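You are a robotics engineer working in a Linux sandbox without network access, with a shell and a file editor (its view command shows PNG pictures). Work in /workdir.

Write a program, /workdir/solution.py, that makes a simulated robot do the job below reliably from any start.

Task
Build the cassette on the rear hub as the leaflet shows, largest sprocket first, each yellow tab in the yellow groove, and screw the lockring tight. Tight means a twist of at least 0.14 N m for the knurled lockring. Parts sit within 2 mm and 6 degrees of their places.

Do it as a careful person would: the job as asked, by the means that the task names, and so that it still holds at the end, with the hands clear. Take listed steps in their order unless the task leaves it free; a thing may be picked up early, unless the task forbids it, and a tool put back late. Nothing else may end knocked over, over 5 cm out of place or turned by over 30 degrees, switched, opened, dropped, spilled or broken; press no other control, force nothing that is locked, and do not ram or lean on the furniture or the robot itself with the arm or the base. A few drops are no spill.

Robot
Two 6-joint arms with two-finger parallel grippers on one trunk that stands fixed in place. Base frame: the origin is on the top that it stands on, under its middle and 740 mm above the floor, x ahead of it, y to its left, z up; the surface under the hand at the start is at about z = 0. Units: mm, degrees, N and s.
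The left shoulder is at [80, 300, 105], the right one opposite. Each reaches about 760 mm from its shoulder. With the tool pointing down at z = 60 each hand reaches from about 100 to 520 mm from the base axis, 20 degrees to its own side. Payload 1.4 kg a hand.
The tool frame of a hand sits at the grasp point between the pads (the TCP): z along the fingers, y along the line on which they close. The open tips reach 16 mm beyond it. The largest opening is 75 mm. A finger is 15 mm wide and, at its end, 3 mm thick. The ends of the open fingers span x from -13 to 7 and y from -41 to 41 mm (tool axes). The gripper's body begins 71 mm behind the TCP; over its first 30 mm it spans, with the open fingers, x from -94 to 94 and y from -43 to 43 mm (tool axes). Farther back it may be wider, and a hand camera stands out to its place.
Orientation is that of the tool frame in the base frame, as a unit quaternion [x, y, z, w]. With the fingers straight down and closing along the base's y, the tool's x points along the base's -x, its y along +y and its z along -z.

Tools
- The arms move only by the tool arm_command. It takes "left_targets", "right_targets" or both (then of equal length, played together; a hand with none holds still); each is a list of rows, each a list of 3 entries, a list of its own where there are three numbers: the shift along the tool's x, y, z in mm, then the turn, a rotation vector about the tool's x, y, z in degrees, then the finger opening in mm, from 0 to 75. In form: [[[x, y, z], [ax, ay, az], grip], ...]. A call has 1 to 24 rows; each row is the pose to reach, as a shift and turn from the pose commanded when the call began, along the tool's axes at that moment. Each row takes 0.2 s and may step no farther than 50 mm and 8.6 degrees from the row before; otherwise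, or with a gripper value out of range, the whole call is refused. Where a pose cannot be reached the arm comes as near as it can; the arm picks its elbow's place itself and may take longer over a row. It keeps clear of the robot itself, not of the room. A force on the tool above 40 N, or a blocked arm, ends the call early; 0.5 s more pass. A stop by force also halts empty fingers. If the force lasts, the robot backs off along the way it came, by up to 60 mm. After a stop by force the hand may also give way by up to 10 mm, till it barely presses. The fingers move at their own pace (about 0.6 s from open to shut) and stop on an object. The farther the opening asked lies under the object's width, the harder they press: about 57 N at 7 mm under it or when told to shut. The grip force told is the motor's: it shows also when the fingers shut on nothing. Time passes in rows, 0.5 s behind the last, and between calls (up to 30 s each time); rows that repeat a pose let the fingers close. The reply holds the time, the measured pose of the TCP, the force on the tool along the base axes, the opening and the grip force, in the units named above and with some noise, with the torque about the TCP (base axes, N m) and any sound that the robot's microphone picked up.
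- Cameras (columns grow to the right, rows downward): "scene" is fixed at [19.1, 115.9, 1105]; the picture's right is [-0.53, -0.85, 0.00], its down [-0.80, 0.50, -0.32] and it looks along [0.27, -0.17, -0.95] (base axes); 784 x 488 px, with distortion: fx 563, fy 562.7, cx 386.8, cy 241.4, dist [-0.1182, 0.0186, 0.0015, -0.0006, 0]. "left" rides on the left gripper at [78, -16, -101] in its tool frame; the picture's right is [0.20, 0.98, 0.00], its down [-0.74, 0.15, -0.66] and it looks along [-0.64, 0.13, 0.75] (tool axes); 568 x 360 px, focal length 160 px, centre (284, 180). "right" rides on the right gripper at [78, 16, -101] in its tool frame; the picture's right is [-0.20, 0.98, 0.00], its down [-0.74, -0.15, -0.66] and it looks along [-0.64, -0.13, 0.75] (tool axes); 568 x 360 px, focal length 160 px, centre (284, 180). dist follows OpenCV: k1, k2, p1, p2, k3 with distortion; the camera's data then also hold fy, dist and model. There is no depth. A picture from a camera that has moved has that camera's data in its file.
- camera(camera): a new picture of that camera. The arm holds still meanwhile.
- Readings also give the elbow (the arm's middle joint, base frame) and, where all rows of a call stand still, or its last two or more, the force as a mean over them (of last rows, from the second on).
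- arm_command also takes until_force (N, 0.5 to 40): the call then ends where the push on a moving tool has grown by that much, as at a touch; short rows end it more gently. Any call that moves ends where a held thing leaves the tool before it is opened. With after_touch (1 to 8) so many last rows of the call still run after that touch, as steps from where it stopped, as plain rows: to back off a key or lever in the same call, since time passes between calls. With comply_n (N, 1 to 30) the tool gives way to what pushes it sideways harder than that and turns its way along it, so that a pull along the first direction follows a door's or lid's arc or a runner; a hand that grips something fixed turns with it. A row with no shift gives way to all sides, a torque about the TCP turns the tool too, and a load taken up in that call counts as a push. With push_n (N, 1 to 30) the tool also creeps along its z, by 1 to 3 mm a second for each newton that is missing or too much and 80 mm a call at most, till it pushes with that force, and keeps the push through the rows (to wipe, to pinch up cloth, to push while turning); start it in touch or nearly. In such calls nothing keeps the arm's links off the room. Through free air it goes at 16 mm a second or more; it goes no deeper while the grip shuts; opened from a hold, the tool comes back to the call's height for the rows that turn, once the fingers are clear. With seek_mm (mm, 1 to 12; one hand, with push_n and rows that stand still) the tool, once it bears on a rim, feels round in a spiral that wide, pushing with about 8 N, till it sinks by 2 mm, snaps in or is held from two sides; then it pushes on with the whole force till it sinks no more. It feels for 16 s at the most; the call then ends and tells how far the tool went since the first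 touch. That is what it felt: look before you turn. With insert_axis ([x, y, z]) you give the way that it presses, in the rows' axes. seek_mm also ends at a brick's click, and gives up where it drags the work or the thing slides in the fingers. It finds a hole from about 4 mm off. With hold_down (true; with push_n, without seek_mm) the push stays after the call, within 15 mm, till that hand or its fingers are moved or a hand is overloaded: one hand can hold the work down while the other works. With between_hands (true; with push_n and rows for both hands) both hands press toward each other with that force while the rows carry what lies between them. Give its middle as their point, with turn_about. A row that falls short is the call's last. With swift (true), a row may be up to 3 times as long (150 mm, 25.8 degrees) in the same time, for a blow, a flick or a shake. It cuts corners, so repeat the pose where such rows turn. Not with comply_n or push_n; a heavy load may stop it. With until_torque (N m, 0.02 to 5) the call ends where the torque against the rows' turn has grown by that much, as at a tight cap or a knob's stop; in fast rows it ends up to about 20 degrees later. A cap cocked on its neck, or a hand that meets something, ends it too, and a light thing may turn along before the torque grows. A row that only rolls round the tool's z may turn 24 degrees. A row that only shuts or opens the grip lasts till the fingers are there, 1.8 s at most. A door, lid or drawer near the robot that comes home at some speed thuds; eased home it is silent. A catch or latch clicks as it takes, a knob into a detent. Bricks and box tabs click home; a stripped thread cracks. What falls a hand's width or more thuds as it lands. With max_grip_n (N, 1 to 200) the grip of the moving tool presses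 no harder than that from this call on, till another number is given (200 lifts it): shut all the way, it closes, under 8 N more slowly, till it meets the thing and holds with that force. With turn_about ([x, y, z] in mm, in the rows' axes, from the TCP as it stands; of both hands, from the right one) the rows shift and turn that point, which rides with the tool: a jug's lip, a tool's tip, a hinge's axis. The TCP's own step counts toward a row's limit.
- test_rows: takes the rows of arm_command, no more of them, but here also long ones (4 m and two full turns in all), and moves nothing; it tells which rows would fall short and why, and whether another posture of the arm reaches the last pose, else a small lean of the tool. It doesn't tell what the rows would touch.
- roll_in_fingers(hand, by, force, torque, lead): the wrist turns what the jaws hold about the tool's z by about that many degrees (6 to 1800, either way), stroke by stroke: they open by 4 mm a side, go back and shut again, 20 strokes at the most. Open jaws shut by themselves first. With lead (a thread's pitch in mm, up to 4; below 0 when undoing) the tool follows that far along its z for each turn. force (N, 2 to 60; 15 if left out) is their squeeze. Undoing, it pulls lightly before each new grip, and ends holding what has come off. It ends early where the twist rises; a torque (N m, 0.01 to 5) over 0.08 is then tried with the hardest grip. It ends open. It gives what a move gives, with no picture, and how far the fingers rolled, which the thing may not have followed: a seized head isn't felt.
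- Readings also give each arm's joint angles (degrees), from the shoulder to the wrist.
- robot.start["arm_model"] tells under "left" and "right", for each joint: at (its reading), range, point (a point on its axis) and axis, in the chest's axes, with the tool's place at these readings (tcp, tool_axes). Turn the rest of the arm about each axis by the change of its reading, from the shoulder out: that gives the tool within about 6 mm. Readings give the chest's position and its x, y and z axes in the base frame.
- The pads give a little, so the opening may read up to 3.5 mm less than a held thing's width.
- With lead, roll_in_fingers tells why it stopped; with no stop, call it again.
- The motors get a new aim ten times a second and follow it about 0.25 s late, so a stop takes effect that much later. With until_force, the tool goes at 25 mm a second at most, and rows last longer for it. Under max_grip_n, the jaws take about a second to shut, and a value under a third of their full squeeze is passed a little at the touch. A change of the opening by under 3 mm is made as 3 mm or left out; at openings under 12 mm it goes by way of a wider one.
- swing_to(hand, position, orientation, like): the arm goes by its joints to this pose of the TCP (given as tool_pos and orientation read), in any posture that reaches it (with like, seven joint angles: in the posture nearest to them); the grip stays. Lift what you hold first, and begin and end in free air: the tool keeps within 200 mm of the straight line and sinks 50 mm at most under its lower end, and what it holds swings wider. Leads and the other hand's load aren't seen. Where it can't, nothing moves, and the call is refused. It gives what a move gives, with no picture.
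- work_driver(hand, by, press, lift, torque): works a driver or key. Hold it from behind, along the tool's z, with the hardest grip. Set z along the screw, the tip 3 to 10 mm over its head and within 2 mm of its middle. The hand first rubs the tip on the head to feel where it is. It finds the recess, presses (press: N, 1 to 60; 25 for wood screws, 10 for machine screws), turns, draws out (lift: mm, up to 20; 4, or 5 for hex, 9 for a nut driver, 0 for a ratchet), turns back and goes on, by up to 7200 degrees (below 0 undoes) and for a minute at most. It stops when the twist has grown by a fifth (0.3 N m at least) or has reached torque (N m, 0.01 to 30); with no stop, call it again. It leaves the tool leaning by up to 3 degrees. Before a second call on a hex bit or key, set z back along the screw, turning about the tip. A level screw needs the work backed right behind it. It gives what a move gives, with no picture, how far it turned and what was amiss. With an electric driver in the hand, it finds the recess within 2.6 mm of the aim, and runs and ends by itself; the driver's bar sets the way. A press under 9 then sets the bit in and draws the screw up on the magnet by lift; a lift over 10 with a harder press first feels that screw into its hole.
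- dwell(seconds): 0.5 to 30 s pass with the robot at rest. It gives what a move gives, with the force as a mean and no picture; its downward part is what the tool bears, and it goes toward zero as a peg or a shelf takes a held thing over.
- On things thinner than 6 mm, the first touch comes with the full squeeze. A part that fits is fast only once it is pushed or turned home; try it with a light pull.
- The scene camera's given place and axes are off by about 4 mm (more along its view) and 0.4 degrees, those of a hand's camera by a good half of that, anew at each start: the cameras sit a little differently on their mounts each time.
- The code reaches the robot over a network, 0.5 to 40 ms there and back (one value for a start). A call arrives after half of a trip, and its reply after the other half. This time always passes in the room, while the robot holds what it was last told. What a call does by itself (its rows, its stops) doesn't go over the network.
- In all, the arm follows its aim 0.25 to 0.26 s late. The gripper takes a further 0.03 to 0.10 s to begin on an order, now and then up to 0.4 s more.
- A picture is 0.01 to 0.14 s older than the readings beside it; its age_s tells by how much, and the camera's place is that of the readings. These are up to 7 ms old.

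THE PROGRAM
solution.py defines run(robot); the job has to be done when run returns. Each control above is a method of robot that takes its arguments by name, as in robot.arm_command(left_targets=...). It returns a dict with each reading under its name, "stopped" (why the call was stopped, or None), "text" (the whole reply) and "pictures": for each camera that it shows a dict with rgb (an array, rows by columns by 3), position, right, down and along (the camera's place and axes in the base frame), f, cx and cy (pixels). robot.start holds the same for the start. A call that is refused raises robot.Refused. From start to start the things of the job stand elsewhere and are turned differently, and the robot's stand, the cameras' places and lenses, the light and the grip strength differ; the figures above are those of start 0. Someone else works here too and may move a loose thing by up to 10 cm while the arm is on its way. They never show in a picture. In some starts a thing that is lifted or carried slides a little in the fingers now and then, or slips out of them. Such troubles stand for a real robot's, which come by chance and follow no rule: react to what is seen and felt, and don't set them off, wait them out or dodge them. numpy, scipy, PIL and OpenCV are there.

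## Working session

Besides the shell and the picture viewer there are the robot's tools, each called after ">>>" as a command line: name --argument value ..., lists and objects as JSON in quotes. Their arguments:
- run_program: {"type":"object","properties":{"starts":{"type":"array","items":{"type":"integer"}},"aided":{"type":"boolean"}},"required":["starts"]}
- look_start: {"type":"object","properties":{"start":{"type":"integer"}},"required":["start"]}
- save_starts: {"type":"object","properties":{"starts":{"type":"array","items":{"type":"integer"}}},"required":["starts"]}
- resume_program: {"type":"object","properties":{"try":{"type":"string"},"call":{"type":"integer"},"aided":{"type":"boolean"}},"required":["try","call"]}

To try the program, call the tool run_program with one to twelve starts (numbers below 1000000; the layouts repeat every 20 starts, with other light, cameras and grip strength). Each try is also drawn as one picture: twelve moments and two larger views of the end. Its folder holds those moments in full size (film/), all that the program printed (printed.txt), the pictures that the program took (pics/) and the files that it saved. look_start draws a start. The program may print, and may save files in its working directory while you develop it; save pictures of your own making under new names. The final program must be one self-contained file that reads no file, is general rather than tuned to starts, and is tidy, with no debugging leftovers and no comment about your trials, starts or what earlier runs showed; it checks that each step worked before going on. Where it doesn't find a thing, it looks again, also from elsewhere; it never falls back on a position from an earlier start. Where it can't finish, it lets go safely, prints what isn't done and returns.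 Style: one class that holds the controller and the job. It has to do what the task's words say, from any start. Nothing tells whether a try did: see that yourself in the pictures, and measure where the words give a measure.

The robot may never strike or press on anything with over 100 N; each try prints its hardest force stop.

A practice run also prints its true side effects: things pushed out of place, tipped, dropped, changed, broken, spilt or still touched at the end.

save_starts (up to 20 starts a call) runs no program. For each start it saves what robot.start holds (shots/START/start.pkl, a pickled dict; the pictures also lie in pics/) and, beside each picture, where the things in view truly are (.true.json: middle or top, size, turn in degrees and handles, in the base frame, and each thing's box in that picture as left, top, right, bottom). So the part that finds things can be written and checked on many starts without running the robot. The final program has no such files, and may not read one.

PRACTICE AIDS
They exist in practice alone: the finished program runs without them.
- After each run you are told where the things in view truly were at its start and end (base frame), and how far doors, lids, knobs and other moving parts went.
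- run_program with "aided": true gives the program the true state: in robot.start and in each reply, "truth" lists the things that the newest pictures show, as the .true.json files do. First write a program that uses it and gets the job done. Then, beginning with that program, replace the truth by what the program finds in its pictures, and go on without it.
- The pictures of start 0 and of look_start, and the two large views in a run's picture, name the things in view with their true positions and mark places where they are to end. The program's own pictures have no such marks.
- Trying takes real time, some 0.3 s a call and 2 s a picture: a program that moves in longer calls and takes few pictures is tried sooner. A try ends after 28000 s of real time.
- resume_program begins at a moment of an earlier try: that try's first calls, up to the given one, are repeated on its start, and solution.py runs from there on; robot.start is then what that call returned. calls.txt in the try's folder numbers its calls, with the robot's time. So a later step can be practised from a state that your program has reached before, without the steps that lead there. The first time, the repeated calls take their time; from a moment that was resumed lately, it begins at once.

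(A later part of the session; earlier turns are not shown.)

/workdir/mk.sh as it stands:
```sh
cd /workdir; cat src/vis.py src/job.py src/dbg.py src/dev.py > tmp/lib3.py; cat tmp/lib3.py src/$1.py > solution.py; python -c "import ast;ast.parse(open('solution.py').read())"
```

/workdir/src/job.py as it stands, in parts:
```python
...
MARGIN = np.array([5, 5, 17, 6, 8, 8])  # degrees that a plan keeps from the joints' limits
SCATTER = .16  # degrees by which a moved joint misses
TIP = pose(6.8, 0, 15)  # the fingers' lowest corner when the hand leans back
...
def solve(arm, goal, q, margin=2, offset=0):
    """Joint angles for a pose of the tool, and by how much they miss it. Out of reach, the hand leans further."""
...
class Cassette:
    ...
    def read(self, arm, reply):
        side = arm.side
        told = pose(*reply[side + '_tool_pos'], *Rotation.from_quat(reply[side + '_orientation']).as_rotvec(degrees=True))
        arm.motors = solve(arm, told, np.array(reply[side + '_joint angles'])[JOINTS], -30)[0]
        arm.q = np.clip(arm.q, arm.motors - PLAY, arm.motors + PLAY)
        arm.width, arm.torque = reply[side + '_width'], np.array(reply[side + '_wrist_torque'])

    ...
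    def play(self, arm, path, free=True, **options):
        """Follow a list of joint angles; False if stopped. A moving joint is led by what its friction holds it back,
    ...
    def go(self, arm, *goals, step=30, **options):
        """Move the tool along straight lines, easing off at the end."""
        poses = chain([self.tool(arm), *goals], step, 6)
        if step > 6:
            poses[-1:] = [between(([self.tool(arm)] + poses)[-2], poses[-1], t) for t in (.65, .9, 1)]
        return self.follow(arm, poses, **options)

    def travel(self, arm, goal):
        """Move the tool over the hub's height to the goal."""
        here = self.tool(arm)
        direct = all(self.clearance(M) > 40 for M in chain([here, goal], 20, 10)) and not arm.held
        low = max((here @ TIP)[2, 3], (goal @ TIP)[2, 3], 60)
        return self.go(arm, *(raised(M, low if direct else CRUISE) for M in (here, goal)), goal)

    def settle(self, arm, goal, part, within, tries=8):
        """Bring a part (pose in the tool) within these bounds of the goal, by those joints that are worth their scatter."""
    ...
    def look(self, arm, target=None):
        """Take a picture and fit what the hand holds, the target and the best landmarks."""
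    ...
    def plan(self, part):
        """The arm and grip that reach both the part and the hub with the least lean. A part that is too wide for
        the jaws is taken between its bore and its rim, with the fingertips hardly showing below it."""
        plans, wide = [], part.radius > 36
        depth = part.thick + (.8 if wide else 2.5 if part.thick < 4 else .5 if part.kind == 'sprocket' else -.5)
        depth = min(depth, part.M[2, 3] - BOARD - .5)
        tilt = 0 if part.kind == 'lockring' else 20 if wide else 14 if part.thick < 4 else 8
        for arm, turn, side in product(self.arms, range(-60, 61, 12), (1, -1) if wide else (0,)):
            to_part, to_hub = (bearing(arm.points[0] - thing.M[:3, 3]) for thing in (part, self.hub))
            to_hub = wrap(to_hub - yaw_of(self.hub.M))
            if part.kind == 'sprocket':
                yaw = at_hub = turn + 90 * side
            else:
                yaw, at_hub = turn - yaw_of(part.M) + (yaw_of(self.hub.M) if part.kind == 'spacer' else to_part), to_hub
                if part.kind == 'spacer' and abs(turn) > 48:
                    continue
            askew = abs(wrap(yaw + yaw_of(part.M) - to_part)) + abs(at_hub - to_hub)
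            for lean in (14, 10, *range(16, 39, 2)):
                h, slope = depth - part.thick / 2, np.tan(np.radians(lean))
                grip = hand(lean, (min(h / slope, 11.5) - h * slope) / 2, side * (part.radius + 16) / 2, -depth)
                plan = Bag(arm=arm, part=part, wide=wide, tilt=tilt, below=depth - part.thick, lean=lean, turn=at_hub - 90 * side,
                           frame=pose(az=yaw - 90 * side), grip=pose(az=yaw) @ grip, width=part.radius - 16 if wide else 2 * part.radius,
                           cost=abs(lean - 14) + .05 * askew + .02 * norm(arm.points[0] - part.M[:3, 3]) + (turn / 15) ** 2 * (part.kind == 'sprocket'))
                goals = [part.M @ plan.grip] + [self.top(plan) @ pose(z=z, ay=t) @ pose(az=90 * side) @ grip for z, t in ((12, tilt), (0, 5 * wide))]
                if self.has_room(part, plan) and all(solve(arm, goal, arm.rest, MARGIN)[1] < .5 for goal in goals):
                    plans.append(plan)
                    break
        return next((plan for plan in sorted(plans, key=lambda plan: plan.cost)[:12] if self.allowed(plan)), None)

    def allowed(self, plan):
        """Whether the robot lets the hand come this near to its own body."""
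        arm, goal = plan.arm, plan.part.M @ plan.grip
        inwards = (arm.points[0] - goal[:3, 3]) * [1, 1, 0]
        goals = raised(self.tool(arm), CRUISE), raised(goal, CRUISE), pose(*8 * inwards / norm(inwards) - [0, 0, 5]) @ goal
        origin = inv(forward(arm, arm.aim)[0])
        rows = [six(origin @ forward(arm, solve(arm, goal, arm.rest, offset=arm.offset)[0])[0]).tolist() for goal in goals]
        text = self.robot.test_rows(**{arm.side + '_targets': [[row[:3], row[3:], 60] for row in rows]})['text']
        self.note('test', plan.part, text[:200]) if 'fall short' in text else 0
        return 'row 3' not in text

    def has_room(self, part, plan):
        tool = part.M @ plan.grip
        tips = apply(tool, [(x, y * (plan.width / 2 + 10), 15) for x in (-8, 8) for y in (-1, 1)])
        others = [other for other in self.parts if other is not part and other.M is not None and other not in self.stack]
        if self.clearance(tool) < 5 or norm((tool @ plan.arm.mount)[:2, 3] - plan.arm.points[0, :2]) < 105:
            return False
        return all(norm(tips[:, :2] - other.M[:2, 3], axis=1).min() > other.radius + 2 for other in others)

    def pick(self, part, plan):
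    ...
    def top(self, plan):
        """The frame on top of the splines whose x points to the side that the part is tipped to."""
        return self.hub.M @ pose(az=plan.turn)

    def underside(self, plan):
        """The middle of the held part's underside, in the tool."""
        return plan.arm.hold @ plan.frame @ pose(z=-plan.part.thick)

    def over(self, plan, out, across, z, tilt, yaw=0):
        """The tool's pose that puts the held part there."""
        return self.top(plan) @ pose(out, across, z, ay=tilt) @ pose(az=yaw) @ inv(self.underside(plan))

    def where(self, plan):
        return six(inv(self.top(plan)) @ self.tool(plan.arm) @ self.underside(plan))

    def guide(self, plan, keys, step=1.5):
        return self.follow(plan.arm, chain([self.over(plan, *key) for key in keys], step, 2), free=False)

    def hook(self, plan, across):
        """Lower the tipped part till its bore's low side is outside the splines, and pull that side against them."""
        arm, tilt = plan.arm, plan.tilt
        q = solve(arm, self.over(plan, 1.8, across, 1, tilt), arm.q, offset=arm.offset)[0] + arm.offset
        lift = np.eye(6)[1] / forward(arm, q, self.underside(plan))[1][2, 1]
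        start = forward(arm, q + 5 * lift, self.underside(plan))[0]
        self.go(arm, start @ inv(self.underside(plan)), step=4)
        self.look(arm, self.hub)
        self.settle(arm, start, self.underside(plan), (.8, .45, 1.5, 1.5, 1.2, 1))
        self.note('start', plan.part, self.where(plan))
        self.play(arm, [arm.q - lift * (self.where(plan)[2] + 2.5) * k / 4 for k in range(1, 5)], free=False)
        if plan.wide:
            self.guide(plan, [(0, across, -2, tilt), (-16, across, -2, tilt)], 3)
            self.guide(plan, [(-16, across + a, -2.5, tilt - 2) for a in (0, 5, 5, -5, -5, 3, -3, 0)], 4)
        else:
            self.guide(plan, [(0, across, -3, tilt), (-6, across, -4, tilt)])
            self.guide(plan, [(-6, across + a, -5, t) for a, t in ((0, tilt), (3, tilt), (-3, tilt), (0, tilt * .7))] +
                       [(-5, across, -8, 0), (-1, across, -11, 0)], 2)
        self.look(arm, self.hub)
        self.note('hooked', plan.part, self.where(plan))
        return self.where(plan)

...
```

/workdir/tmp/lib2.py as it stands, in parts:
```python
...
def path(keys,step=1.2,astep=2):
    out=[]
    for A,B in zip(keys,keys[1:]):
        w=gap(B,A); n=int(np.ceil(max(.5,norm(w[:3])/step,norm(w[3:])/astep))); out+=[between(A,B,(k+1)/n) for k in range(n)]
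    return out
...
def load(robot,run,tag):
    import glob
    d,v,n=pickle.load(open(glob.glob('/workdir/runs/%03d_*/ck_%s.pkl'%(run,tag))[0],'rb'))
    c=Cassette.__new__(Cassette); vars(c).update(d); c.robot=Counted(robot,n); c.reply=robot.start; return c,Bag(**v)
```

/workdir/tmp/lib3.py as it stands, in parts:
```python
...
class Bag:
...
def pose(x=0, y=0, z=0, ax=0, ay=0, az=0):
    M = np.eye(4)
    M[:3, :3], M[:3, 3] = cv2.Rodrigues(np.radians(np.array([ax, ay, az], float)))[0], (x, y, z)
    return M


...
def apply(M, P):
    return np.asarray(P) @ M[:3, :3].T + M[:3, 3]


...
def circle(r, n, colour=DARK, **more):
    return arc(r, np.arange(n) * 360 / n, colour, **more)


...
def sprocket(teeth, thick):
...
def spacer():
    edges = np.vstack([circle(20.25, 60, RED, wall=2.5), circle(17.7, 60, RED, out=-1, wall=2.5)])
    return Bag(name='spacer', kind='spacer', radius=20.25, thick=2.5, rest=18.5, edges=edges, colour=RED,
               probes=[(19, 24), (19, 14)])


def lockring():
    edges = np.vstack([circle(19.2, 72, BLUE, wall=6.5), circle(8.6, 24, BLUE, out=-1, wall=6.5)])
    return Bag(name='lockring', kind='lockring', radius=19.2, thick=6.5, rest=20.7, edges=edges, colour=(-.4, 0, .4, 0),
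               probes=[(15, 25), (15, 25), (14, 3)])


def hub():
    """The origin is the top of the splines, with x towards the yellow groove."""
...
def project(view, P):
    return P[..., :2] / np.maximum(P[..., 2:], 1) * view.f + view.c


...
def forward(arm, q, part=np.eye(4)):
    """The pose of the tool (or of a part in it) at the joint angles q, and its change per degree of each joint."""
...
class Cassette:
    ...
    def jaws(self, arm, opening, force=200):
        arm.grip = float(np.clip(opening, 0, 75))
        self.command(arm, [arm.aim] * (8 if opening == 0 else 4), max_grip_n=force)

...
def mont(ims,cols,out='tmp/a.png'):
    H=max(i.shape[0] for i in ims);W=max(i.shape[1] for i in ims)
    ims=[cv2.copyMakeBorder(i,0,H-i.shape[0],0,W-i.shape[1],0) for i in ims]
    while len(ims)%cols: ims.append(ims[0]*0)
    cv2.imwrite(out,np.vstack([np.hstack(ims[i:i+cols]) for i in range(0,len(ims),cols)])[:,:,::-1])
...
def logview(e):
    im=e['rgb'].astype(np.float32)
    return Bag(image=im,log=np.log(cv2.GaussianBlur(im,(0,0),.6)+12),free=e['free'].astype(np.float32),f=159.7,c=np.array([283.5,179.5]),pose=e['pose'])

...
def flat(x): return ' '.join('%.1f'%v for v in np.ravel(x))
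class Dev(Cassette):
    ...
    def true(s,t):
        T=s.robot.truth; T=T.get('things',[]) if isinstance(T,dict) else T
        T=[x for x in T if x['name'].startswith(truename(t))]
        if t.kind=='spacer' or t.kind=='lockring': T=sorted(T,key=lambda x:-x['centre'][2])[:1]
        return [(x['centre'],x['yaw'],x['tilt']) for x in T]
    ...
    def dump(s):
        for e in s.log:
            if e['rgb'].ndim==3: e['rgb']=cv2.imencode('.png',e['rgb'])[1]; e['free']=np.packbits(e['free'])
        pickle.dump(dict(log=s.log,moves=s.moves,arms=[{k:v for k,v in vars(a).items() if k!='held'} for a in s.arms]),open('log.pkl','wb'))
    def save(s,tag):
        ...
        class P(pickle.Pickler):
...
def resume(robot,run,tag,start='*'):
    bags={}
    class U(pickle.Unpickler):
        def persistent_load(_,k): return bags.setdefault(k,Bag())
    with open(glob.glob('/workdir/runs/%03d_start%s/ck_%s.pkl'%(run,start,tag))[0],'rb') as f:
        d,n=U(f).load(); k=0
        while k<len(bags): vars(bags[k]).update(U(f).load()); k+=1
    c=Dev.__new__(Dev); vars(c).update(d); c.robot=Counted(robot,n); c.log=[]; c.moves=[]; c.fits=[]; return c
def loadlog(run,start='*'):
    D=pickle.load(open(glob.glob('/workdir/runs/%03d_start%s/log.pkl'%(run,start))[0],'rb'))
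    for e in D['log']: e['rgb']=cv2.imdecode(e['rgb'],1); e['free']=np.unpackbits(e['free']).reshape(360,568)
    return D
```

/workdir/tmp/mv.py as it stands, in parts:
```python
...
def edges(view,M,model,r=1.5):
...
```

```bash
cd /workdir && python - <<'E'
s=open('src/job.py').read()
old=s[s.index("                plan = Bag(arm=arm, part=part, wide=wide"):s.index("    def allowed(")]
new='''                plans.append(Bag(
                    arm=arm, part=part, wide=wide, tilt=tilt, below=depth - part.thick, lean=lean, turn=at_hub - 90 * side,
                    frame=pose(az=yaw - 90 * side), grip=pose(az=yaw) @ grip, width=part.radius - 16 if wide else 2 * part.radius,
                    cost=abs(lean - 14) + .05 * askew + .02 * norm(arm.points[0] - part.M[:3, 3]) + (turn / 15) ** 2 * (part.kind == 'sprocket')))
        for plan in sorted(plans, key=lambda plan: plan.cost):
            goals = [self.top(plan) @ pose(z=z, ay=t) @ inv(plan.frame) @ plan.grip for z, t in ((0, 5 * wide), (12, tilt))] + [part.M @ plan.grip]
            if self.has_room(part, plan) and all(solve(plan.arm, goal, plan.arm.rest, MARGIN)[1] < .5 for goal in goals) and self.allowed(plan):
                return plan

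'''
s=s.replace(old,new)
open('src/job.py','w').write(s)
E
cat > src/y5.py <<'E'
def run(robot):
    c=resume(robot,31,'0',2)
    try: test(c)
    finally: c.dump()
def test(c):
    part=c.parts[0]; plan=c.plan(part); arm=plan.arm; print(plan.lean,plan.turn)
    c.pick(part,plan)
    c.travel(arm,c.over(plan,0,0,32,plan.tilt)); c.look(arm,c.hub); c.go(arm,c.over(plan,2,0,14,plan.tilt),step=10); c.look(arm,c.hub)
    c.plan0=plan; c.save('S'); print('\nS',c.robot.n)
    def show(tag): print(tag,flat(c.where(plan)),'F',flat(c.top(plan)[:3,:3].T@c.moves[-1][6]),end=' | ')
    for t,lat,d,z in [(20,0,3.5,-4),(20,2,3.5,-4),(20,-2,3.5,-4),(20,3.5,3.5,-4),(20,-3.5,3.5,-4),(20,2,3.5,-8),(20,-2,3.5,-8),(20,0,3.5,-8)]:
        c.go(arm,c.over(plan,d,lat,9,t),step=4)
        c.settle(arm,c.top(plan)@pose(d,lat,7,ay=t),c.underside(plan),(1,.7,1.5,1.5,1.5,1)); print('\n',t,lat,d,z,end=' '); show('start')
        c.guide(plan,[(d,lat,7,t),(d,lat,z,t)]); show('down')
        c.guide(plan,[(d,lat,z,t),(-12,lat,z,t)],2); show('pull')
        c.guide(plan,[(-12,lat,z,t),(-14,lat/2,z,8)],2); show('level')
        k=c.where(plan); c.guide(plan,[(-14,lat/2,z,8),(k[0],k[1],k[2],8),(k[0]+1,k[1],k[2]+7,12)],3)
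    c.look(arm,c.hub)
E
sh mk.sh y5
```

```text
(no output)
```

>>> resume_program --try "031_start2" --call 40 --aided true

```text
start 2: the program ran to its end; ended at 203 s after 84 calls; force stops 0; side effects: cog is still touched; picture: runs/032_start2/film.png
truly, at the start (base frame, mm): twenty eight tooth sprocket middle [425.0, 335.0, 17.0], turned -82.0 degrees; cassette spacer middle [226.0, 244.0, 17.0], turned -90.0 degrees; twenty six tooth sprocket middle [428.0, -298.0, 17.0], turned -104.0 degrees; cassette spacer middle [226.0, 169.0, 17.0], turned -90.0 degrees; twenty four tooth sprocket middle [435.0, 190.0, 17.0], turned -85.0 degrees; cassette spacer middle [226.0, 94.0, 17.0], turned -90.0 degrees; twenty two tooth sprocket middle [438.0, -160.0, 17.0], turned -73.0 degrees; cassette spacer middle [226.0, 19.0, 17.0], turned -90.0 degrees; twenty tooth sprocket middle [285.0, 350.0, 17.0], turned -99.0 degrees; cassette spacer middle [226.0, -56.0, 17.0], turned -90.0 degrees; eighteen tooth sprocket middle [295.0, -315.0, 17.0], turned -78.0 degrees; cassette spacer middle [226.0, -131.0, 17.0], turned -90.0 degrees; sixteen tooth sprocket middle [310.0, 235.0, 17.0], turned -96.0 degrees; cassette spacer middle [226.0, -206.0, 17.0], turned -90.0 degrees; fourteen tooth sprocket middle [320.0, -208.0, 17.0], turned -106.0 degrees; twelve tooth sprocket middle [320.0, 142.0, 18.0], turned -80.0 degrees
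truly, at the end (base frame, mm): twenty eight tooth sprocket middle [349.0, 20.0, 144.0], turned -90.0 degrees; cassette spacer middle [226.0, 244.0, 17.0], turned -90.0 degrees; twenty six tooth sprocket middle [428.0, -298.0, 17.0], turned -104.0 degrees; cassette spacer middle [226.0, 169.0, 17.0], turned -90.0 degrees; cassette spacer middle [226.0, 94.0, 17.0], turned -90.0 degrees; twenty two tooth sprocket middle [438.0, -160.0, 17.0], turned -73.0 degrees; cassette spacer middle [226.0, 19.0, 17.0], turned -90.0 degrees; twenty tooth sprocket middle [285.0, 350.0, 17.0], turned -99.0 degrees; cassette spacer middle [226.0, -56.0, 17.0], turned -90.0 degrees; eighteen tooth sprocket middle [295.0, -315.0, 17.0], turned -78.0 degrees; cassette spacer middle [226.0, -131.0, 17.0], turned -90.0 degrees; sixteen tooth sprocket middle [310.0, 235.0, 17.0], turned -96.0 degrees; cassette spacer middle [226.0, -206.0, 17.0], turned -90.0 degrees; fourteen tooth sprocket middle [320.0, -208.0, 17.0], turned -106.0 degrees; twelve tooth sprocket middle [320.0, 143.0, 18.0], turned -80.0 degrees; knurled lockring middle [287.0, -101.0, 15.0], turned -19.0 degrees
14 12
 gripped w41.4/43.0 -0.4 -0.9 -0.2 -0.3 -0.3 -0.1;
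S 56

 20 0 3.5 -4 start 2.8 0.2 6.3 0.1 19.8 0.0 F -0.4 2.3 -0.5 | down 3.3 -1.4 0.6 0.1 20.4 0.1 F -1.0 1.4 1.2 | pull -0.6 -3.1 -0.5 0.0 18.2 -0.2 F 4.3 -1.9 1.1 | level -1.6 -2.9 -0.2 -0.2 5.7 -0.1 F 1.7 -0.9 0.8 | 
 20 2 3.5 -4 start 2.9 2.0 7.1 -0.3 19.7 0.0 F 0.2 0.1 -1.6 | down 4.1 0.3 2.5 0.6 20.3 0.3 F -0.8 2.1 1.6 | pull -0.6 -2.2 -0.0 0.1 18.4 -0.1 F 4.3 -1.2 1.4 | level -1.1 -1.9 -0.7 -0.4 5.9 -0.0 F 3.9 -4.3 -0.7 | 
 20 -2 3.5 -4 start 3.4 -2.7 6.4 -0.6 19.8 0.2 F 1.4 -0.2 -2.7 | down 2.2 -1.1 0.2 0.4 20.5 0.4 F -2.3 1.8 1.6 | pull -0.8 -2.8 -0.7 0.4 18.7 0.2 F 3.6 -1.5 0.8 | level -1.4 -2.2 -0.3 0.0 6.1 0.1 F 4.0 -2.3 -0.5 | 
 20 3.5 3.5 -4 start 4.0 3.2 7.7 -0.2 20.4 0.0 F -0.3 0.4 -0.8 | down 3.1 3.4 3.5 0.6 20.5 0.1 F -0.1 2.2 2.6 | pull -1.1 2.8 -1.4 0.4 18.1 -0.1 F 4.5 -1.7 1.3 | level -1.8 3.3 -1.0 0.2 5.8 0.0 F 3.9 -2.3 -1.1 | 
 20 -3.5 3.5 -4 start 1.8 -0.3 7.1 0.2 20.6 0.2 F 0.2 -0.0 -1.2 | down 0.6 -0.6 3.5 1.2 21.1 0.2 F -1.3 2.5 1.5 | pull -2.1 -2.2 0.4 0.8 18.3 0.0 F 2.4 -1.6 0.7 | level -3.2 -2.1 -1.7 -0.2 6.1 -0.2 F 4.4 -1.3 -1.1 | 
 20 2 3.5 -8 start 3.8 2.2 6.7 -0.1 20.0 -0.0 F 0.3 -0.6 -1.0 | down 2.9 3.5 1.6 1.1 20.7 0.3 F -1.3 1.6 2.9 | pull -1.4 2.9 -2.5 0.7 18.6 -0.4 F 4.8 -2.2 2.1 | level -1.6 3.1 -1.7 0.6 6.4 -0.5 F 4.7 -0.3 1.9 | 
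 20 -2 3.5 -8 start 4.6 -2.1 8.1 -0.0 20.2 0.1 F 1.1 -2.0 -0.4 | down 1.3 1.5 -0.2 1.1 20.7 0.0 F -0.5 2.9 2.3 | pull -1.1 0.4 -1.4 1.3 18.7 -0.2 F 3.9 -0.2 4.3 | level -2.4 0.6 -1.6 0.9 6.0 -0.5 F 4.1 -1.6 2.7 | 
 20 0 3.5 -8 start 3.7 -0.7 7.5 0.1 20.1 0.1 F -0.8 0.1 -1.1 | down 1.9 0.7 -0.1 1.0 20.9 0.1 F -0.9 1.6 2.3 | pull -0.7 -0.6 -1.1 0.7 18.6 -0.1 F 3.5 -1.2 2.4 | level -1.2 -0.4 -1.8 0.6 6.2 -0.3 F 3.1 -1.5 1.3 |
```

```bash
cd /workdir && cat > src/y5.py <<'E'
def run(robot):
    c=resume(robot,32,'S',2)
    try: test(c)
    finally: c.dump()
def test(c):
    plan=c.plan0; part=plan.part; arm=plan.arm
    def show(tag): print(tag,flat(c.where(plan)),'F',flat(c.top(plan)[:3,:3].T@c.moves[-1][6]),end=' | ')
    T=[(20,0,3.5,-4),(20,3.5,3.5,-4),(20,-3.5,3.5,-4),(20,2,3.5,-8),(20,-2,3.5,-8),(20,2,3.5,-5)]
    for i,(t,lat,d,z) in enumerate(T):
        c.go(arm,c.over(plan,d,lat,9,t),step=4); c.look(arm,c.hub)
        c.settle(arm,c.top(plan)@pose(d,lat,7,ay=t),c.underside(plan),(1,.7,1.5,1.5,1.5,1)); print('\n',t,lat,d,z,end=' '); show('start')
        c.guide(plan,[(d,lat,7,t),(d,lat,z,t)]); show('down')
        c.guide(plan,[(d,lat,z,t),(-12,lat,z,t)],2); show('pull')
        c.guide(plan,[(-12,lat,z,t),(-14,lat/2,z,8)],2); show('level'); c.look(arm,c.hub); show('seen'); print(c.true(part),end='')
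        if i==len(T)-1: break
        k=c.where(plan); c.guide(plan,[(-14,lat/2,z,8),(k[0],k[1],k[2],8),(k[0]+1,k[1],k[2]+7,12)],3)
    c.jaws(arm,arm.width+9); arm.held=None; c.look(arm,c.hub); print(c.true(part))
E
sh mk.sh y5
```

```text
(no output)
```

>>> resume_program --try "032_start2" --call 56 --aided true

```text
start 2: the program ran to its end; ended at 173 s after 51 calls; force stops 0; side effects: cog is still touched; picture: runs/033_start2/film.png
truly, at the start (base frame, mm): twenty eight tooth sprocket middle [425.0, 335.0, 17.0], turned -82.0 degrees; cassette spacer middle [226.0, 244.0, 17.0], turned -90.0 degrees; twenty six tooth sprocket middle [428.0, -298.0, 17.0], turned -104.0 degrees; cassette spacer middle [226.0, 169.0, 17.0], turned -90.0 degrees; twenty four tooth sprocket middle [435.0, 190.0, 17.0], turned -85.0 degrees; cassette spacer middle [226.0, 94.0, 17.0], turned -90.0 degrees; twenty two tooth sprocket middle [438.0, -160.0, 17.0], turned -73.0 degrees; cassette spacer middle [226.0, 19.0, 17.0], turned -90.0 degrees; twenty tooth sprocket middle [285.0, 350.0, 17.0], turned -99.0 degrees; cassette spacer middle [226.0, -56.0, 17.0], turned -90.0 degrees; eighteen tooth sprocket middle [295.0, -315.0, 17.0], turned -78.0 degrees; cassette spacer middle [226.0, -131.0, 17.0], turned -90.0 degrees; sixteen tooth sprocket middle [310.0, 235.0, 17.0], turned -96.0 degrees; cassette spacer middle [226.0, -206.0, 17.0], turned -90.0 degrees; fourteen tooth sprocket middle [320.0, -208.0, 17.0], turned -106.0 degrees; twelve tooth sprocket middle [320.0, 142.0, 18.0], turned -80.0 degrees
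truly, at the end (base frame, mm): twenty eight tooth sprocket middle [350.0, 15.0, 139.0], turned -88.0 degrees; cassette spacer middle [226.0, 244.0, 17.0], turned -90.0 degrees; twenty six tooth sprocket middle [428.0, -298.0, 17.0], turned -104.0 degrees; cassette spacer middle [226.0, 169.0, 17.0], turned -90.0 degrees; twenty four tooth sprocket middle [435.0, 190.0, 17.0], turned -85.0 degrees; cassette spacer middle [226.0, 94.0, 17.0], turned -90.0 degrees; twenty two tooth sprocket middle [438.0, -160.0, 17.0], turned -73.0 degrees; cassette spacer middle [226.0, 19.0, 17.0], turned -90.0 degrees; cassette spacer middle [226.0, -56.0, 17.0], turned -90.0 degrees; eighteen tooth sprocket middle [295.0, -315.0, 17.0], turned -78.0 degrees; cassette spacer middle [226.0, -131.0, 17.0], turned -90.0 degrees; sixteen tooth sprocket middle [310.0, 235.0, 17.0], turned -96.0 degrees; cassette spacer middle [226.0, -206.0, 17.0], turned -90.0 degrees; fourteen tooth sprocket middle [320.0, -208.0, 17.0], turned -106.0 degrees; twelve tooth sprocket middle [320.0, 142.0, 18.0], turned -80.0 degrees; knurled lockring middle [287.0, -101.0, 15.0], turned -19.0 degrees

 20 0 3.5 -4 start 3.0 0.4 6.2 -0.3 19.9 0.1 F 0.3 -1.2 -0.7 | down 3.2 -1.1 0.8 0.2 20.3 -0.0 F -0.3 1.6 1.3 | pull -0.4 -2.8 -1.0 0.1 18.2 -0.3 F 4.8 -2.3 1.9 | level -1.5 -2.5 -0.8 0.1 5.7 -0.1 F 4.0 -1.8 0.1 | seen 1.3 -1.2 0.6 -0.7 5.4 -0.3 F 4.0 -1.8 0.1 | [([349.0, 19.0, 142.0], -90.0, 6)]
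 20 3.5 3.5 -4 start 3.0 3.3 7.1 0.3 19.5 0.1 F -0.1 -1.2 -2.3 | down 2.5 4.1 4.4 0.7 20.6 0.1 F -0.9 1.4 2.4 | pull -0.7 3.4 2.4 0.9 18.4 -0.2 F 5.3 -3.2 2.4 | level -1.6 3.4 -0.4 0.8 6.0 -0.1 F 4.7 -1.6 -0.2 | seen 1.2 5.3 0.5 -5.9 6.0 -0.1 F 4.7 -1.6 -0.2 | [([350.0, 13.0, 141.0], -90.0, 10)]
 20 -3.5 3.5 -4 start 3.6 -3.5 7.0 -0.4 19.8 0.2 F -0.4 -0.6 -1.6 | down 3.1 -0.8 0.8 0.6 20.1 0.1 F -1.7 2.0 1.2 | pull 0.1 -2.3 -0.0 0.9 17.8 -0.4 F 4.9 -2.6 2.0 | level -0.8 -2.2 0.6 0.6 5.8 -0.3 F 3.7 -1.3 1.4 | seen 0.8 -0.7 0.9 1.1 5.8 -0.4 F 3.7 -1.3 1.4 | [([349.0, 19.0, 142.0], -91.0, 5)]
 20 2 3.5 -8 start 2.6 1.9 7.1 -0.8 20.0 0.1 F -0.6 0.9 -1.4 | down 4.2 2.3 2.8 1.3 20.7 0.2 F -0.8 1.5 3.0 | pull 0.1 1.0 -0.9 0.8 18.1 -0.2 F 4.8 -2.8 1.9 | level -0.7 2.4 -2.1 1.3 6.2 -0.6 F 3.7 -0.9 0.1 | seen 1.2 4.5 -0.4 9.9 8.6 -3.1 F 3.7 -0.9 0.1 | [([350.0, 16.0, 141.0], -91.0, 12)]
 20 -2 3.5 -8 start 1.7 -2.4 6.3 -9.4 13.6 6.3 F -2.4 1.2 -0.4 | down 4.0 1.7 -2.5 1.1 20.5 0.1 F -1.4 0.8 0.8 | pull 1.0 0.4 -3.4 1.2 18.0 -0.5 F 4.2 -1.8 0.7 | level 0.7 0.4 -3.8 0.8 5.6 -0.9 F 4.4 -1.3 -0.6 | seen 2.3 1.5 -1.6 -1.3 8.6 -4.5 F 4.4 -1.3 -0.6 | [([348.0, 19.0, 141.0], -94.0, 9)]
 20 2 3.5 -5 start 4.0 1.8 6.8 0.1 20.2 -0.2 F 1.0 -2.0 -3.3 | down 3.0 4.6 -0.3 0.9 20.4 0.3 F 0.9 1.1 2.9 | pull -0.0 3.2 -1.2 1.0 18.1 -0.5 F 4.8 -3.4 0.1 | level -0.1 3.5 -0.7 1.2 5.7 -1.1 F 4.6 -1.3 0.5 | seen 1.4 5.0 -1.8 2.7 2.8 1.5 F 4.6 -1.3 0.5 | [([350.0, 15.0, 140.0], -90.0, 23)][([350.0, 15.0, 139.0], -88.0, 26)]
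```

```bash
cd /workdir && cat > tmp/k.py <<'E'
import sys; sys.path.insert(0,'tmp')
from lib3 import *
import glob
for k in range(20):
    d=pickle.load(open('shots/%d/start.pkl'%k,'rb')); print(k,[(s,round(d['pictures'][s]['f'],1),'dist' in d['pictures'][s]) for s in('left','right')],end=' ') if k<20 else 0
print()
for run,st in ((30,2),(31,2),(31,0),(32,2),(33,2)):
    D=loadlog(run,st); arms={a['side']:Bag(**a) for a in D['arms']}
    for side in arms:
        E=[];T=[]
        for n,s,q0,aims,q,w,F,Tq in D['moves']:
            if s!=side or abs(aims[-1]-q).max()>5: continue
            J=forward(arms[s],q)[1]; tau=np.degrees(J[:3].T)@F/1000+J[3:].T@Tq
            E.append(aims[-1]-q); T.append(tau)
        if len(E)<20: continue
        E=np.array(E);T=np.array(T)
        fit=[np.polyfit(E[:,j],T[:,j],1) for j in range(6)]
        print(run,st,side,len(E),'K',np.array(fit)[:,0].round(3),'b',np.array(fit)[:,1].round(2),'res',np.array([np.std(T[:,j]-np.polyval(fit[j],E[:,j])) for j in range(6)]).round(2),'sd e',E.std(0).round(2))
E
python tmp/k.py
```

```text
0 [('left', 159.7, False), ('right', 159.7, False)] 1 [('left', 159.7, False), ('right', 159.7, False)] 2 [('left', 159.7, False), ('right', 159.7, False)] 3 [('left', 159.7, False), ('right', 159.7, False)] 4 [('left', 159.7, False), ('right', 159.7, False)] 5 [('left', 159.7, False), ('right', 159.7, False)] 6 [('left', 159.7, False), ('right', 159.7, False)] 7 [('left', 159.7, False), ('right', 159.7, False)] 8 [('left', 159.7, False), ('right', 159.7, False)] 9 [('left', 159.7, False), ('right', 159.7, False)] 10 [('left', 159.7, False), ('right', 159.7, False)] 11 [('left', 159.7, False), ('right', 159.7, False)] 12 [('left', 159.7, False), ('right', 159.7, False)] 13 [('left', 159.7, False), ('right', 159.7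, False)] 14 [('left', 159.7, False), ('right', 159.7, False)] 15 [('left', 159.7, False), ('right', 159.7, False)] 16 [('left', 159.7, False), ('right', 159.7, False)] 17 [('left', 159.7, False), ('right', 159.7, False)] 18 [('left', 159.7, False), ('right', 159.7, False)] 19 [('left', 159.7, False), ('right', 159.7, False)] 
30 2 left 111 K [-0.89 -1.31 -1.16 -0.12 -0.16 -0.1 ] b [ 0.05 -0.   -0.38 -0.04  0.01  0.01] res [0.29 0.88 0.55 0.4  0.11 0.04] sd e [0.35 1.73 1.51 1.26 1.04 0.45]
30 2 right 33 K [-0.59 -0.22 -0.56  0.09 -0.14 -0.06] b [-0.06  0.07 -0.05  0.17 -0.01 -0.01] res [0.26 0.43 0.4  0.38 0.11 0.05] sd e [0.28 0.68 0.56 0.69 0.53 0.37]
31 2 left 63 K [-0.92 -0.14 -0.71  0.19 -0.2  -0.11] b [-0.09  0.21 -0.22 -0.01 -0.01 -0.01] res [0.29 0.42 0.47 0.47 0.11 0.04] sd e [0.43 0.72 0.51 0.38 0.92 0.53]
31 0 left 35 K [-0.93 -0.13 -0.48  0.22 -0.19 -0.1 ] b [-0.11  0.09 -0.08  0.07  0.01 -0.01] res [0.28 0.56 0.53 0.48 0.11 0.04] sd e [0.34 0.84 0.75 0.68 0.7  0.44]
31 0 right 48 K [-0.65 -0.09 -0.66 -0.1  -0.19 -0.09] b [-0.04 -0.03  0.05 -0.    0.02 -0.01] res [0.24 0.36 0.36 0.38 0.11 0.05] sd e [0.3  0.68 0.62 0.86 0.62 0.39]
32 2 left 77 K [-0.76 -0.29 -0.67 -0.13 -0.2  -0.16] b [ 0.13  0.04 -0.08 -0.    0.03  0.  ] res [0.29 0.48 0.49 0.56 0.14 0.06] sd e [0.44 1.07 0.54 1.02 0.57 0.55]
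33 2 left 38 K [-0.93 -0.22 -0.87 -0.74 -0.25 -0.19] b [ 0.16 -0.05 -0.24 -0.57  0.04 -0.01] res [0.24 0.52 0.46 0.59 0.13 0.06] sd e [0.52 1.09 0.61 0.51 0.75 0.58]
```

```bash
cd /workdir && cat > tmp/k.py <<'E'
import sys; sys.path.insert(0,'tmp')
from lib3 import *
for run,st in ((32,2),(30,2)):
    D=loadlog(run,st); arms={a['side']:Bag(**a) for a in D['arms']}; k=0
    for n,s,q0,aims,q,w,F,Tq in D['moves']:
        e=aims[-1]-q
        if norm(F)<4.5 or abs(e).max()>9: continue
        J=forward(arms[s],q)[1]; tau=np.degrees(J[:3].T)@F/1000+J[3:].T@Tq; k+=1
        if k<12: print(n,'e',e,'tau',tau,'F',F,Tq)
E
python tmp/k.py
```

```text
61 e [-0.82  1.57 -0.95 -2.16  1.44 -1.1 ] tau [ 0.93 -0.58  0.48  0.95 -0.38  0.19] F [-4.6, 1.0, 1.1] [0.03 0.13 0.01]
73 e [-0.7   1.93 -1.3  -1.92  1.28 -0.92] tau [ 1.11 -0.68  0.26  0.78 -0.49  0.23] F [-4.5, 0.3, 1.4] [-0.02  0.16  0.03]
74 e [-0.83  1.22 -0.81 -2.    1.31 -0.97] tau [ 0.16  0.01  1.22  1.47 -0.14  0.2 ] F [-4.7, 3.4, -0.7] [0.   0.07 0.01]
80 e [-0.84  1.36 -0.84 -1.64  1.4  -1.06] tau [ 0.78 -0.01  0.88  1.06 -0.42  0.17] F [-4.4, 1.4, -0.5] [-0.06  0.09 -0.04]
85 e [-0.75  1.44 -0.72 -2.13  1.56 -0.99] tau [ 1.04 -0.7   0.34  0.85 -0.43  0.23] F [-4.7, 0.7, 1.3] [-0.02  0.11  0.04]
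86 e [-0.92  0.93 -0.24 -1.73  1.67 -1.18] tau [ 0.71  0.24  1.01  1.05 -0.31  0.2 ] F [-4.3, 1.4, -1.1] [0.01 0.02 0.02]
99 e [-0.86  1.01 -0.08  0.13  1.31 -1.2 ] tau [ 1.04  0.2   0.88  0.88 -0.45  0.27] F [-4.6, 0.4, -1.1] [-0.03 -0.03  0.08]
100 e [ 0.32 -1.37 -0.08  0.33  1.36 -0.06] tau [-0.08  0.78 -0.44 -1.06 -0.   -0.05] F [3.5, -2.9, -1.3] [-0.02 -0.02  0.06]
106 e [-0.97  1.8  -0.41 -1.9   1.31 -1.11] tau [ 1.04 -1.08  0.19  0.92 -0.4   0.19] F [-5.1, 1.2, 2.1] [-0.04  0.1  -0.01]
107 e [-1.12  1.55 -0.14  0.04  1.48 -1.11] tau [ 1.47 -0.95 -0.02  0.66 -0.58  0.26] F [-4.7, -0.7, 1.9] [-0.02  0.01  0.06]
113 e [-1.06  2.23 -0.36  0.35  1.33 -1.4 ] tau [ 1.15 -1.76 -0.82  0.35 -0.47  0.26] F [-3.8, -0.6, 4.3] [-0.08  0.24  0.09]
59 e [ 1.19  1.01 -0.77 -1.36 -2.31  1.23] tau [-1.65 -0.05  0.81  0.99  0.77 -0.19] F [0.3, 5.7, -0.3] [ 0.11 -0.02  0.03]
69 e [ 1.06  0.23 -0.05 -0.99 -2.8   1.22] tau [-1.27 -0.96 -1.15 -0.56  0.51 -0.1 ] F [3.7, 0.4, 3.0] [ 0.1  -0.01  0.02]
71 e [ 0.94  0.18  0.09 -0.98 -2.36  1.15] tau [-1.35 -1.07 -0.98 -0.28  0.57 -0.14] F [3.2, 1.4, 3.2] [ 0.14 -0.01 -0.01]
120 e [ 0.93  1.07 -0.96 -2.11 -1.59  1.2 ] tau [-0.75 -0.01  0.85  1.07  0.35 -0.14] F [-1.4, -4.4, -0.5] [-0.07 -0.01 -0.05]
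121 e [ 0.64  0.73 -0.43 -2.56 -2.17  0.97] tau [-1.11 -1.85 -1.3  -0.23  0.44 -0.04] F [2.3, -0.9, 4.8] [-0.23 -0.02 -0.04]
124 e [ 0.2   0.98 -1.1   0.89 -0.08  0.23] tau [ 0.31  0.77  1.18  1.02 -0.04 -0.11] F [-2.9, -2.8, -2.7] [ 0.06 -0.04  0.01]
144 e [-0.53  0.25  1.46 -0.61  0.83 -0.54] tau [ 0.61 -2.   -1.63 -0.3  -0.26  0.07] F [-1.3, -0.9, 5.3] [0.03 0.01 0.01]
146 e [-0.16  1.23  1.72  0.24  1.02 -0.2 ] tau [ 0.05 -2.89 -2.59 -0.66 -0.06  0.03] F [0.2, -0.4, 7.8] [0.01 0.04 0.01]
147 e [-0.14  1.48  0.94  0.74  1.09 -0.23] tau [ 0.23 -1.67 -0.85  0.24 -0.13  0.04] F [-2.1, 1.2, 4.0] [-0.02  0.01  0.  ]
148 e [-0.17  1.5   2.14  0.09  1.16 -0.23] tau [ 0.16 -3.12 -2.61 -0.55 -0.1   0.04] F [-0.5, -0.1, 8.2] [-0.01  0.01  0.01]
149 e [-0.16  1.98  1.75  0.64  1.2  -0.18] tau [ 0.41 -2.63 -1.97 -0.23 -0.18  0.08] F [-1.6, 0.0, 6.8] [0.02 0.01 0.03]
```

```bash
cd /workdir && python - <<'E'
s=open('src/job.py').read()
s=s.replace("""SCATTER = .16""","""STIFFNESS = np.array([1.3, 1.3, 1.3, .45, .3, .18])  # N m per degree that a joint lies off its aim
SCATTER = .16""")
s=s.replace("""    def hook(self, plan, across):""","""    def press(self, plan, across, *keys):
        \"\"\"Lead the held part through these places (out, z, tilt, yaw) while it bears inwards and down with these forces.\"\"\"
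        arm, q, path = plan.arm, plan.arm.q, []
        for out, z, tilt, yaw, inwards, down in keys:
            q = solve(arm, self.over(plan, out, across, z, tilt, yaw), q, offset=arm.offset)[0]
            lever = np.degrees(forward(arm, q + arm.offset, self.underside(plan))[1][:3]) / 1000
            path.append(q - self.top(plan)[:3, :3] @ (inwards, 0, down) @ lever / STIFFNESS)
        return self.play(arm, path, free=False)

    def hook(self, plan, across):""")
open('src/job.py','w').write(s)
E
cat > src/y5.py <<'E'
def run(robot):
    c=resume(robot,32,'S',2)
    try: test(c)
    finally: c.dump()
def test(c):
    plan=c.plan0; part=plan.part; arm=plan.arm; L=np.linspace
    def show(tag): print(tag,flat(c.where(plan)[:5]),end=' | ')
    T=[-1,0,-2,.5,-2.5,1.5,-3.5,-1]
    for i,lat in enumerate(T):
        t,d=20,3.5
        c.go(arm,c.over(plan,d+1,lat,10,t),step=4); c.look(arm,c.hub)
        c.settle(arm,c.top(plan)@pose(d+1,lat,8,ay=t),c.underside(plan),(1,.6,1.5,1.5,1.5,1)); print('\n',lat,end=' '); show('start')
        c.press(plan,lat,*L((d+1,7,t,0,0,0),(d+1,3,t,0,0,.3),3)); show('down')
        c.press(plan,lat,*L((d,3,t,0,0,.3),(1,3,t,0,3,.3),4)); show('pull')
        c.press(plan,lat,*L((1,2,t,0,3,.5),(1,0,t,0,4,2),3)); show('press')
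        c.press(plan,lat,*L((1,0,t,0,4,2),(1,0,6,0,4,1.5),6)); show('level'); c.look(arm,c.hub); show('seen'); print(flat(c.top(plan)[:3,:3].T@c.moves[-1][6]),c.true(part),end='')
        if i==len(T)-1: break
        k=c.where(plan); c.guide(plan,[(k[0],k[1],k[2],8),(k[0]+1,k[1],k[2]+7,12)],3)
    c.jaws(arm,arm.width+9); arm.held=None; c.look(arm,c.hub); print(c.true(part))
E
sh mk.sh y5
```

```text
(no output)
```

>>> resume_program --try "032_start2" --call 56 --aided true

```text
start 2: the program ran to its end; ended at 181 s after 78 calls; force stops 0; side effects: none; picture: runs/034_start2/film.png
truly, at the start (base frame, mm): twenty eight tooth sprocket middle [425.0, 335.0, 17.0], turned -82.0 degrees; cassette spacer middle [226.0, 244.0, 17.0], turned -90.0 degrees; twenty six tooth sprocket middle [428.0, -298.0, 17.0], turned -104.0 degrees; cassette spacer middle [226.0, 169.0, 17.0], turned -90.0 degrees; twenty four tooth sprocket middle [435.0, 190.0, 17.0], turned -85.0 degrees; cassette spacer middle [226.0, 94.0, 17.0], turned -90.0 degrees; twenty two tooth sprocket middle [438.0, -160.0, 17.0], turned -73.0 degrees; cassette spacer middle [226.0, 19.0, 17.0], turned -90.0 degrees; twenty tooth sprocket middle [285.0, 350.0, 17.0], turned -99.0 degrees; cassette spacer middle [226.0, -56.0, 17.0], turned -90.0 degrees; eighteen tooth sprocket middle [295.0, -315.0, 17.0], turned -78.0 degrees; cassette spacer middle [226.0, -131.0, 17.0], turned -90.0 degrees; sixteen tooth sprocket middle [310.0, 235.0, 17.0], turned -96.0 degrees; cassette spacer middle [226.0, -206.0, 17.0], turned -90.0 degrees; fourteen tooth sprocket middle [320.0, -208.0, 17.0], turned -106.0 degrees; twelve tooth sprocket middle [320.0, 142.0, 18.0],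 turned -80.0 degrees
truly, at the end (base frame, mm): twenty eight tooth sprocket middle [351.0, 20.0, 106.0], turned -90.0 degrees; cassette spacer middle [226.0, 244.0, 17.0], turned -90.0 degrees; twenty six tooth sprocket middle [428.0, -298.0, 17.0], turned -104.0 degrees; cassette spacer middle [226.0, 169.0, 17.0], turned -90.0 degrees; twenty four tooth sprocket middle [435.0, 190.0, 17.0], turned -85.0 degrees; cassette spacer middle [226.0, 94.0, 17.0], turned -90.0 degrees; twenty two tooth sprocket middle [438.0, -160.0, 17.0], turned -73.0 degrees; cassette spacer middle [226.0, 19.0, 17.0], turned -90.0 degrees; cassette spacer middle [226.0, -56.0, 17.0], turned -90.0 degrees; eighteen tooth sprocket middle [295.0, -315.0, 17.0], turned -78.0 degrees; cassette spacer middle [226.0, -131.0, 17.0], turned -90.0 degrees; sixteen tooth sprocket middle [310.0, 235.0, 17.0], turned -96.0 degrees; cassette spacer middle [226.0, -206.0, 17.0], turned -90.0 degrees; fourteen tooth sprocket middle [320.0, -208.0, 17.0], turned -106.0 degrees; twelve tooth sprocket middle [320.0, 143.0, 18.0], turned -80.0 degrees; knurled lockring middle [287.0, -101.0, 15.0], turned -19.0 degrees

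 -1 start 4.9 -1.4 7.3 -0.0 20.1 | down 5.3 -2.0 3.7 -0.2 19.8 | pull -0.8 -3.4 1.3 -0.7 19.7 | press -0.7 -3.8 0.1 -0.5 19.5 | level -1.7 -3.6 -0.4 -0.2 5.5 | seen 1.1 -1.8 0.6 2.0 5.1 | 4.7 -1.2 -1.3 [([349.0, 20.0, 142.0], -90.0, 6)]
 0 start 5.3 0.3 7.9 0.1 19.5 | down 4.3 -1.0 1.8 -0.3 19.8 | pull -1.4 -3.2 2.9 -0.8 20.0 | press -1.6 -3.3 0.5 -0.7 19.9 | level -2.4 -2.9 -1.5 -0.3 6.0 | seen -0.1 -1.5 -0.9 0.1 5.7 | 5.8 -2.9 -1.7 [([350.0, 20.0, 141.0], -89.0, 6)]
 -2 start 3.8 -1.9 7.2 -0.1 20.0 | down 3.9 -2.7 3.9 -0.3 20.0 | pull 0.3 -3.0 1.5 -0.3 20.0 | press 0.5 -2.9 1.0 -0.3 19.9 | level -0.5 -2.5 -0.5 0.4 5.6 | seen 1.5 -1.3 0.3 1.1 5.3 | 6.0 -1.7 -2.2 [([349.0, 20.0, 142.0], -89.0, 6)]
 0.5 start 4.2 -0.1 7.3 -0.1 19.4 | down 3.4 2.0 3.5 0.2 20.5 | pull -1.3 -0.8 3.6 -0.4 20.5 | press -1.5 -1.4 0.4 -0.5 20.3 | level -2.6 -0.9 -0.9 0.0 6.3 | seen 1.1 1.0 -0.3 -6.9 5.3 | 6.2 -3.1 -1.0 [([350.0, 18.0, 141.0], -90.0, 9)]
 -2.5 start 4.6 -2.5 8.9 -0.4 19.7 | down 4.2 -1.5 1.5 0.1 20.0 | pull -0.1 -2.8 -0.2 -0.7 20.1 | press -0.0 -3.3 -0.6 -0.2 19.9 | level -1.1 -2.4 -0.9 -0.0 5.6 | seen 0.7 -0.7 -0.7 -0.6 5.3 | 4.4 -1.3 -0.4 [([349.0, 20.0, 142.0], -90.0, 6)]
 1.5 start 4.4 1.0 7.3 -0.4 19.8 | down 4.5 1.7 3.2 -0.0 20.0 | pull 0.5 -0.6 3.2 -0.1 19.9 | press -0.4 -1.8 0.5 -0.5 19.9 | level -1.1 -0.9 -0.7 -0.3 5.9 | seen 0.0 -1.2 1.5 -6.5 5.2 | 4.7 -2.4 -1.0 [([350.0, 18.0, 141.0], -90.0, 10)]
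 -3.5 start 4.8 -3.4 8.5 -0.4 19.6 | down 3.9 -3.7 3.0 -0.1 20.2 | pull -1.1 -4.1 2.6 -0.2 20.0 | press -1.1 -4.3 0.5 -0.2 20.0 | level -1.5 -4.2 0.2 0.3 6.2 | seen 0.6 -2.6 -0.4 2.9 6.0 | 5.3 -0.2 0.5 [([349.0, 20.0, 142.0], -91.0, 7)]
 -1 start 3.9 -0.6 8.9 -0.4 20.0 | down 4.2 -1.0 1.9 -0.3 20.0 | pull -0.5 -3.2 1.0 -0.5 20.0 | press -0.2 -3.5 0.3 -0.3 19.6 | level -0.8 -3.2 -0.3 0.1 6.0 | seen 0.9 -1.6 -0.2 1.0 5.6 | 4.4 -1.6 -0.2 [([349.0, 20.0, 142.0], -90.0, 6)][([351.0, 20.0, 106.0], -90.0, 0)]
```

```bash
cd /workdir && cat > tmp/ov.py <<'E'
import sys; sys.path.insert(0,'tmp')
from lib3 import *
# ov.py run start ids scale : overlay hub top and held bore
L=loadlog(int(sys.argv[1]),sys.argv[2])['log']; sc=int(sys.argv[4]) if len(sys.argv)>4 else 8; ims=[]
for i in map(int,sys.argv[3].split(',')):
    e=L[i]; v=logview(e); H=e['things'][0][1]; C=inv(e['pose'])@H
    im=cv2.resize((255*(v.image/255)**.6).astype(np.uint8),None,fx=sc,fy=sc,interpolation=cv2.INTER_CUBIC)
    def dots(M,P,col):
        for u in (project(v,apply(M,P[:,:3]))+.5)*sc-.5: cv2.circle(im,tuple(int(round(k)) for k in u),1,col,-1)
    dots(C,circle(17,60),(0,255,0)); dots(C,circle(8.5,30,z=8.5),(0,255,255)); dots(C,hub().edges[-40:],(255,0,0))
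    if e['held']:
        t=sprocket(int(e['held'][:2]),1.8) if e['held'][0].isdigit() else spacer() if e['held']=='spacer' else lockring()
        dots(inv(e['mount'])@e['hold'],t.edges,(255,0,255))
    c=((project(v,C[:3,3])+.5)*sc).astype(int); ims.append(im[max(0,c[1]-400):c[1]+200,max(0,c[0]-300):c[0]+300])
    print(i,' '.join('%s %.2f/%.0f %.2f'%(k[:4],f['score'],f['surprise'],f['swell']) for k,f in e['fits']))
mont(ims,3)
E
python tmp/ov.py 34 2 0,1,4,5,15,16
```

```text
0 held 0.90/1 -0.54 slid 0.90/0 -0.40 spac 0.88/1 0.46 hub 0.87/0 -0.11
1 held 0.92/5 -0.64 slid 0.91/1 -0.67 hub 0.93/1 -0.03 spac 0.91/0 0.37
4 held 0.94/6 -0.60 slid 0.94/1 -0.63 spac 0.88/1 0.48 hub 0.87/0 -0.06
5 held 0.94/8 -0.61 slid 0.93/1 -0.66 hub 0.90/0 -0.12 spac 0.91/0 0.41
15 held 0.77/8 -0.19 slid 0.77/1 -0.22 hub 1.00/0 0.15
16 hub 0.35/7 0.44 lock 0.25/9 0.05
```

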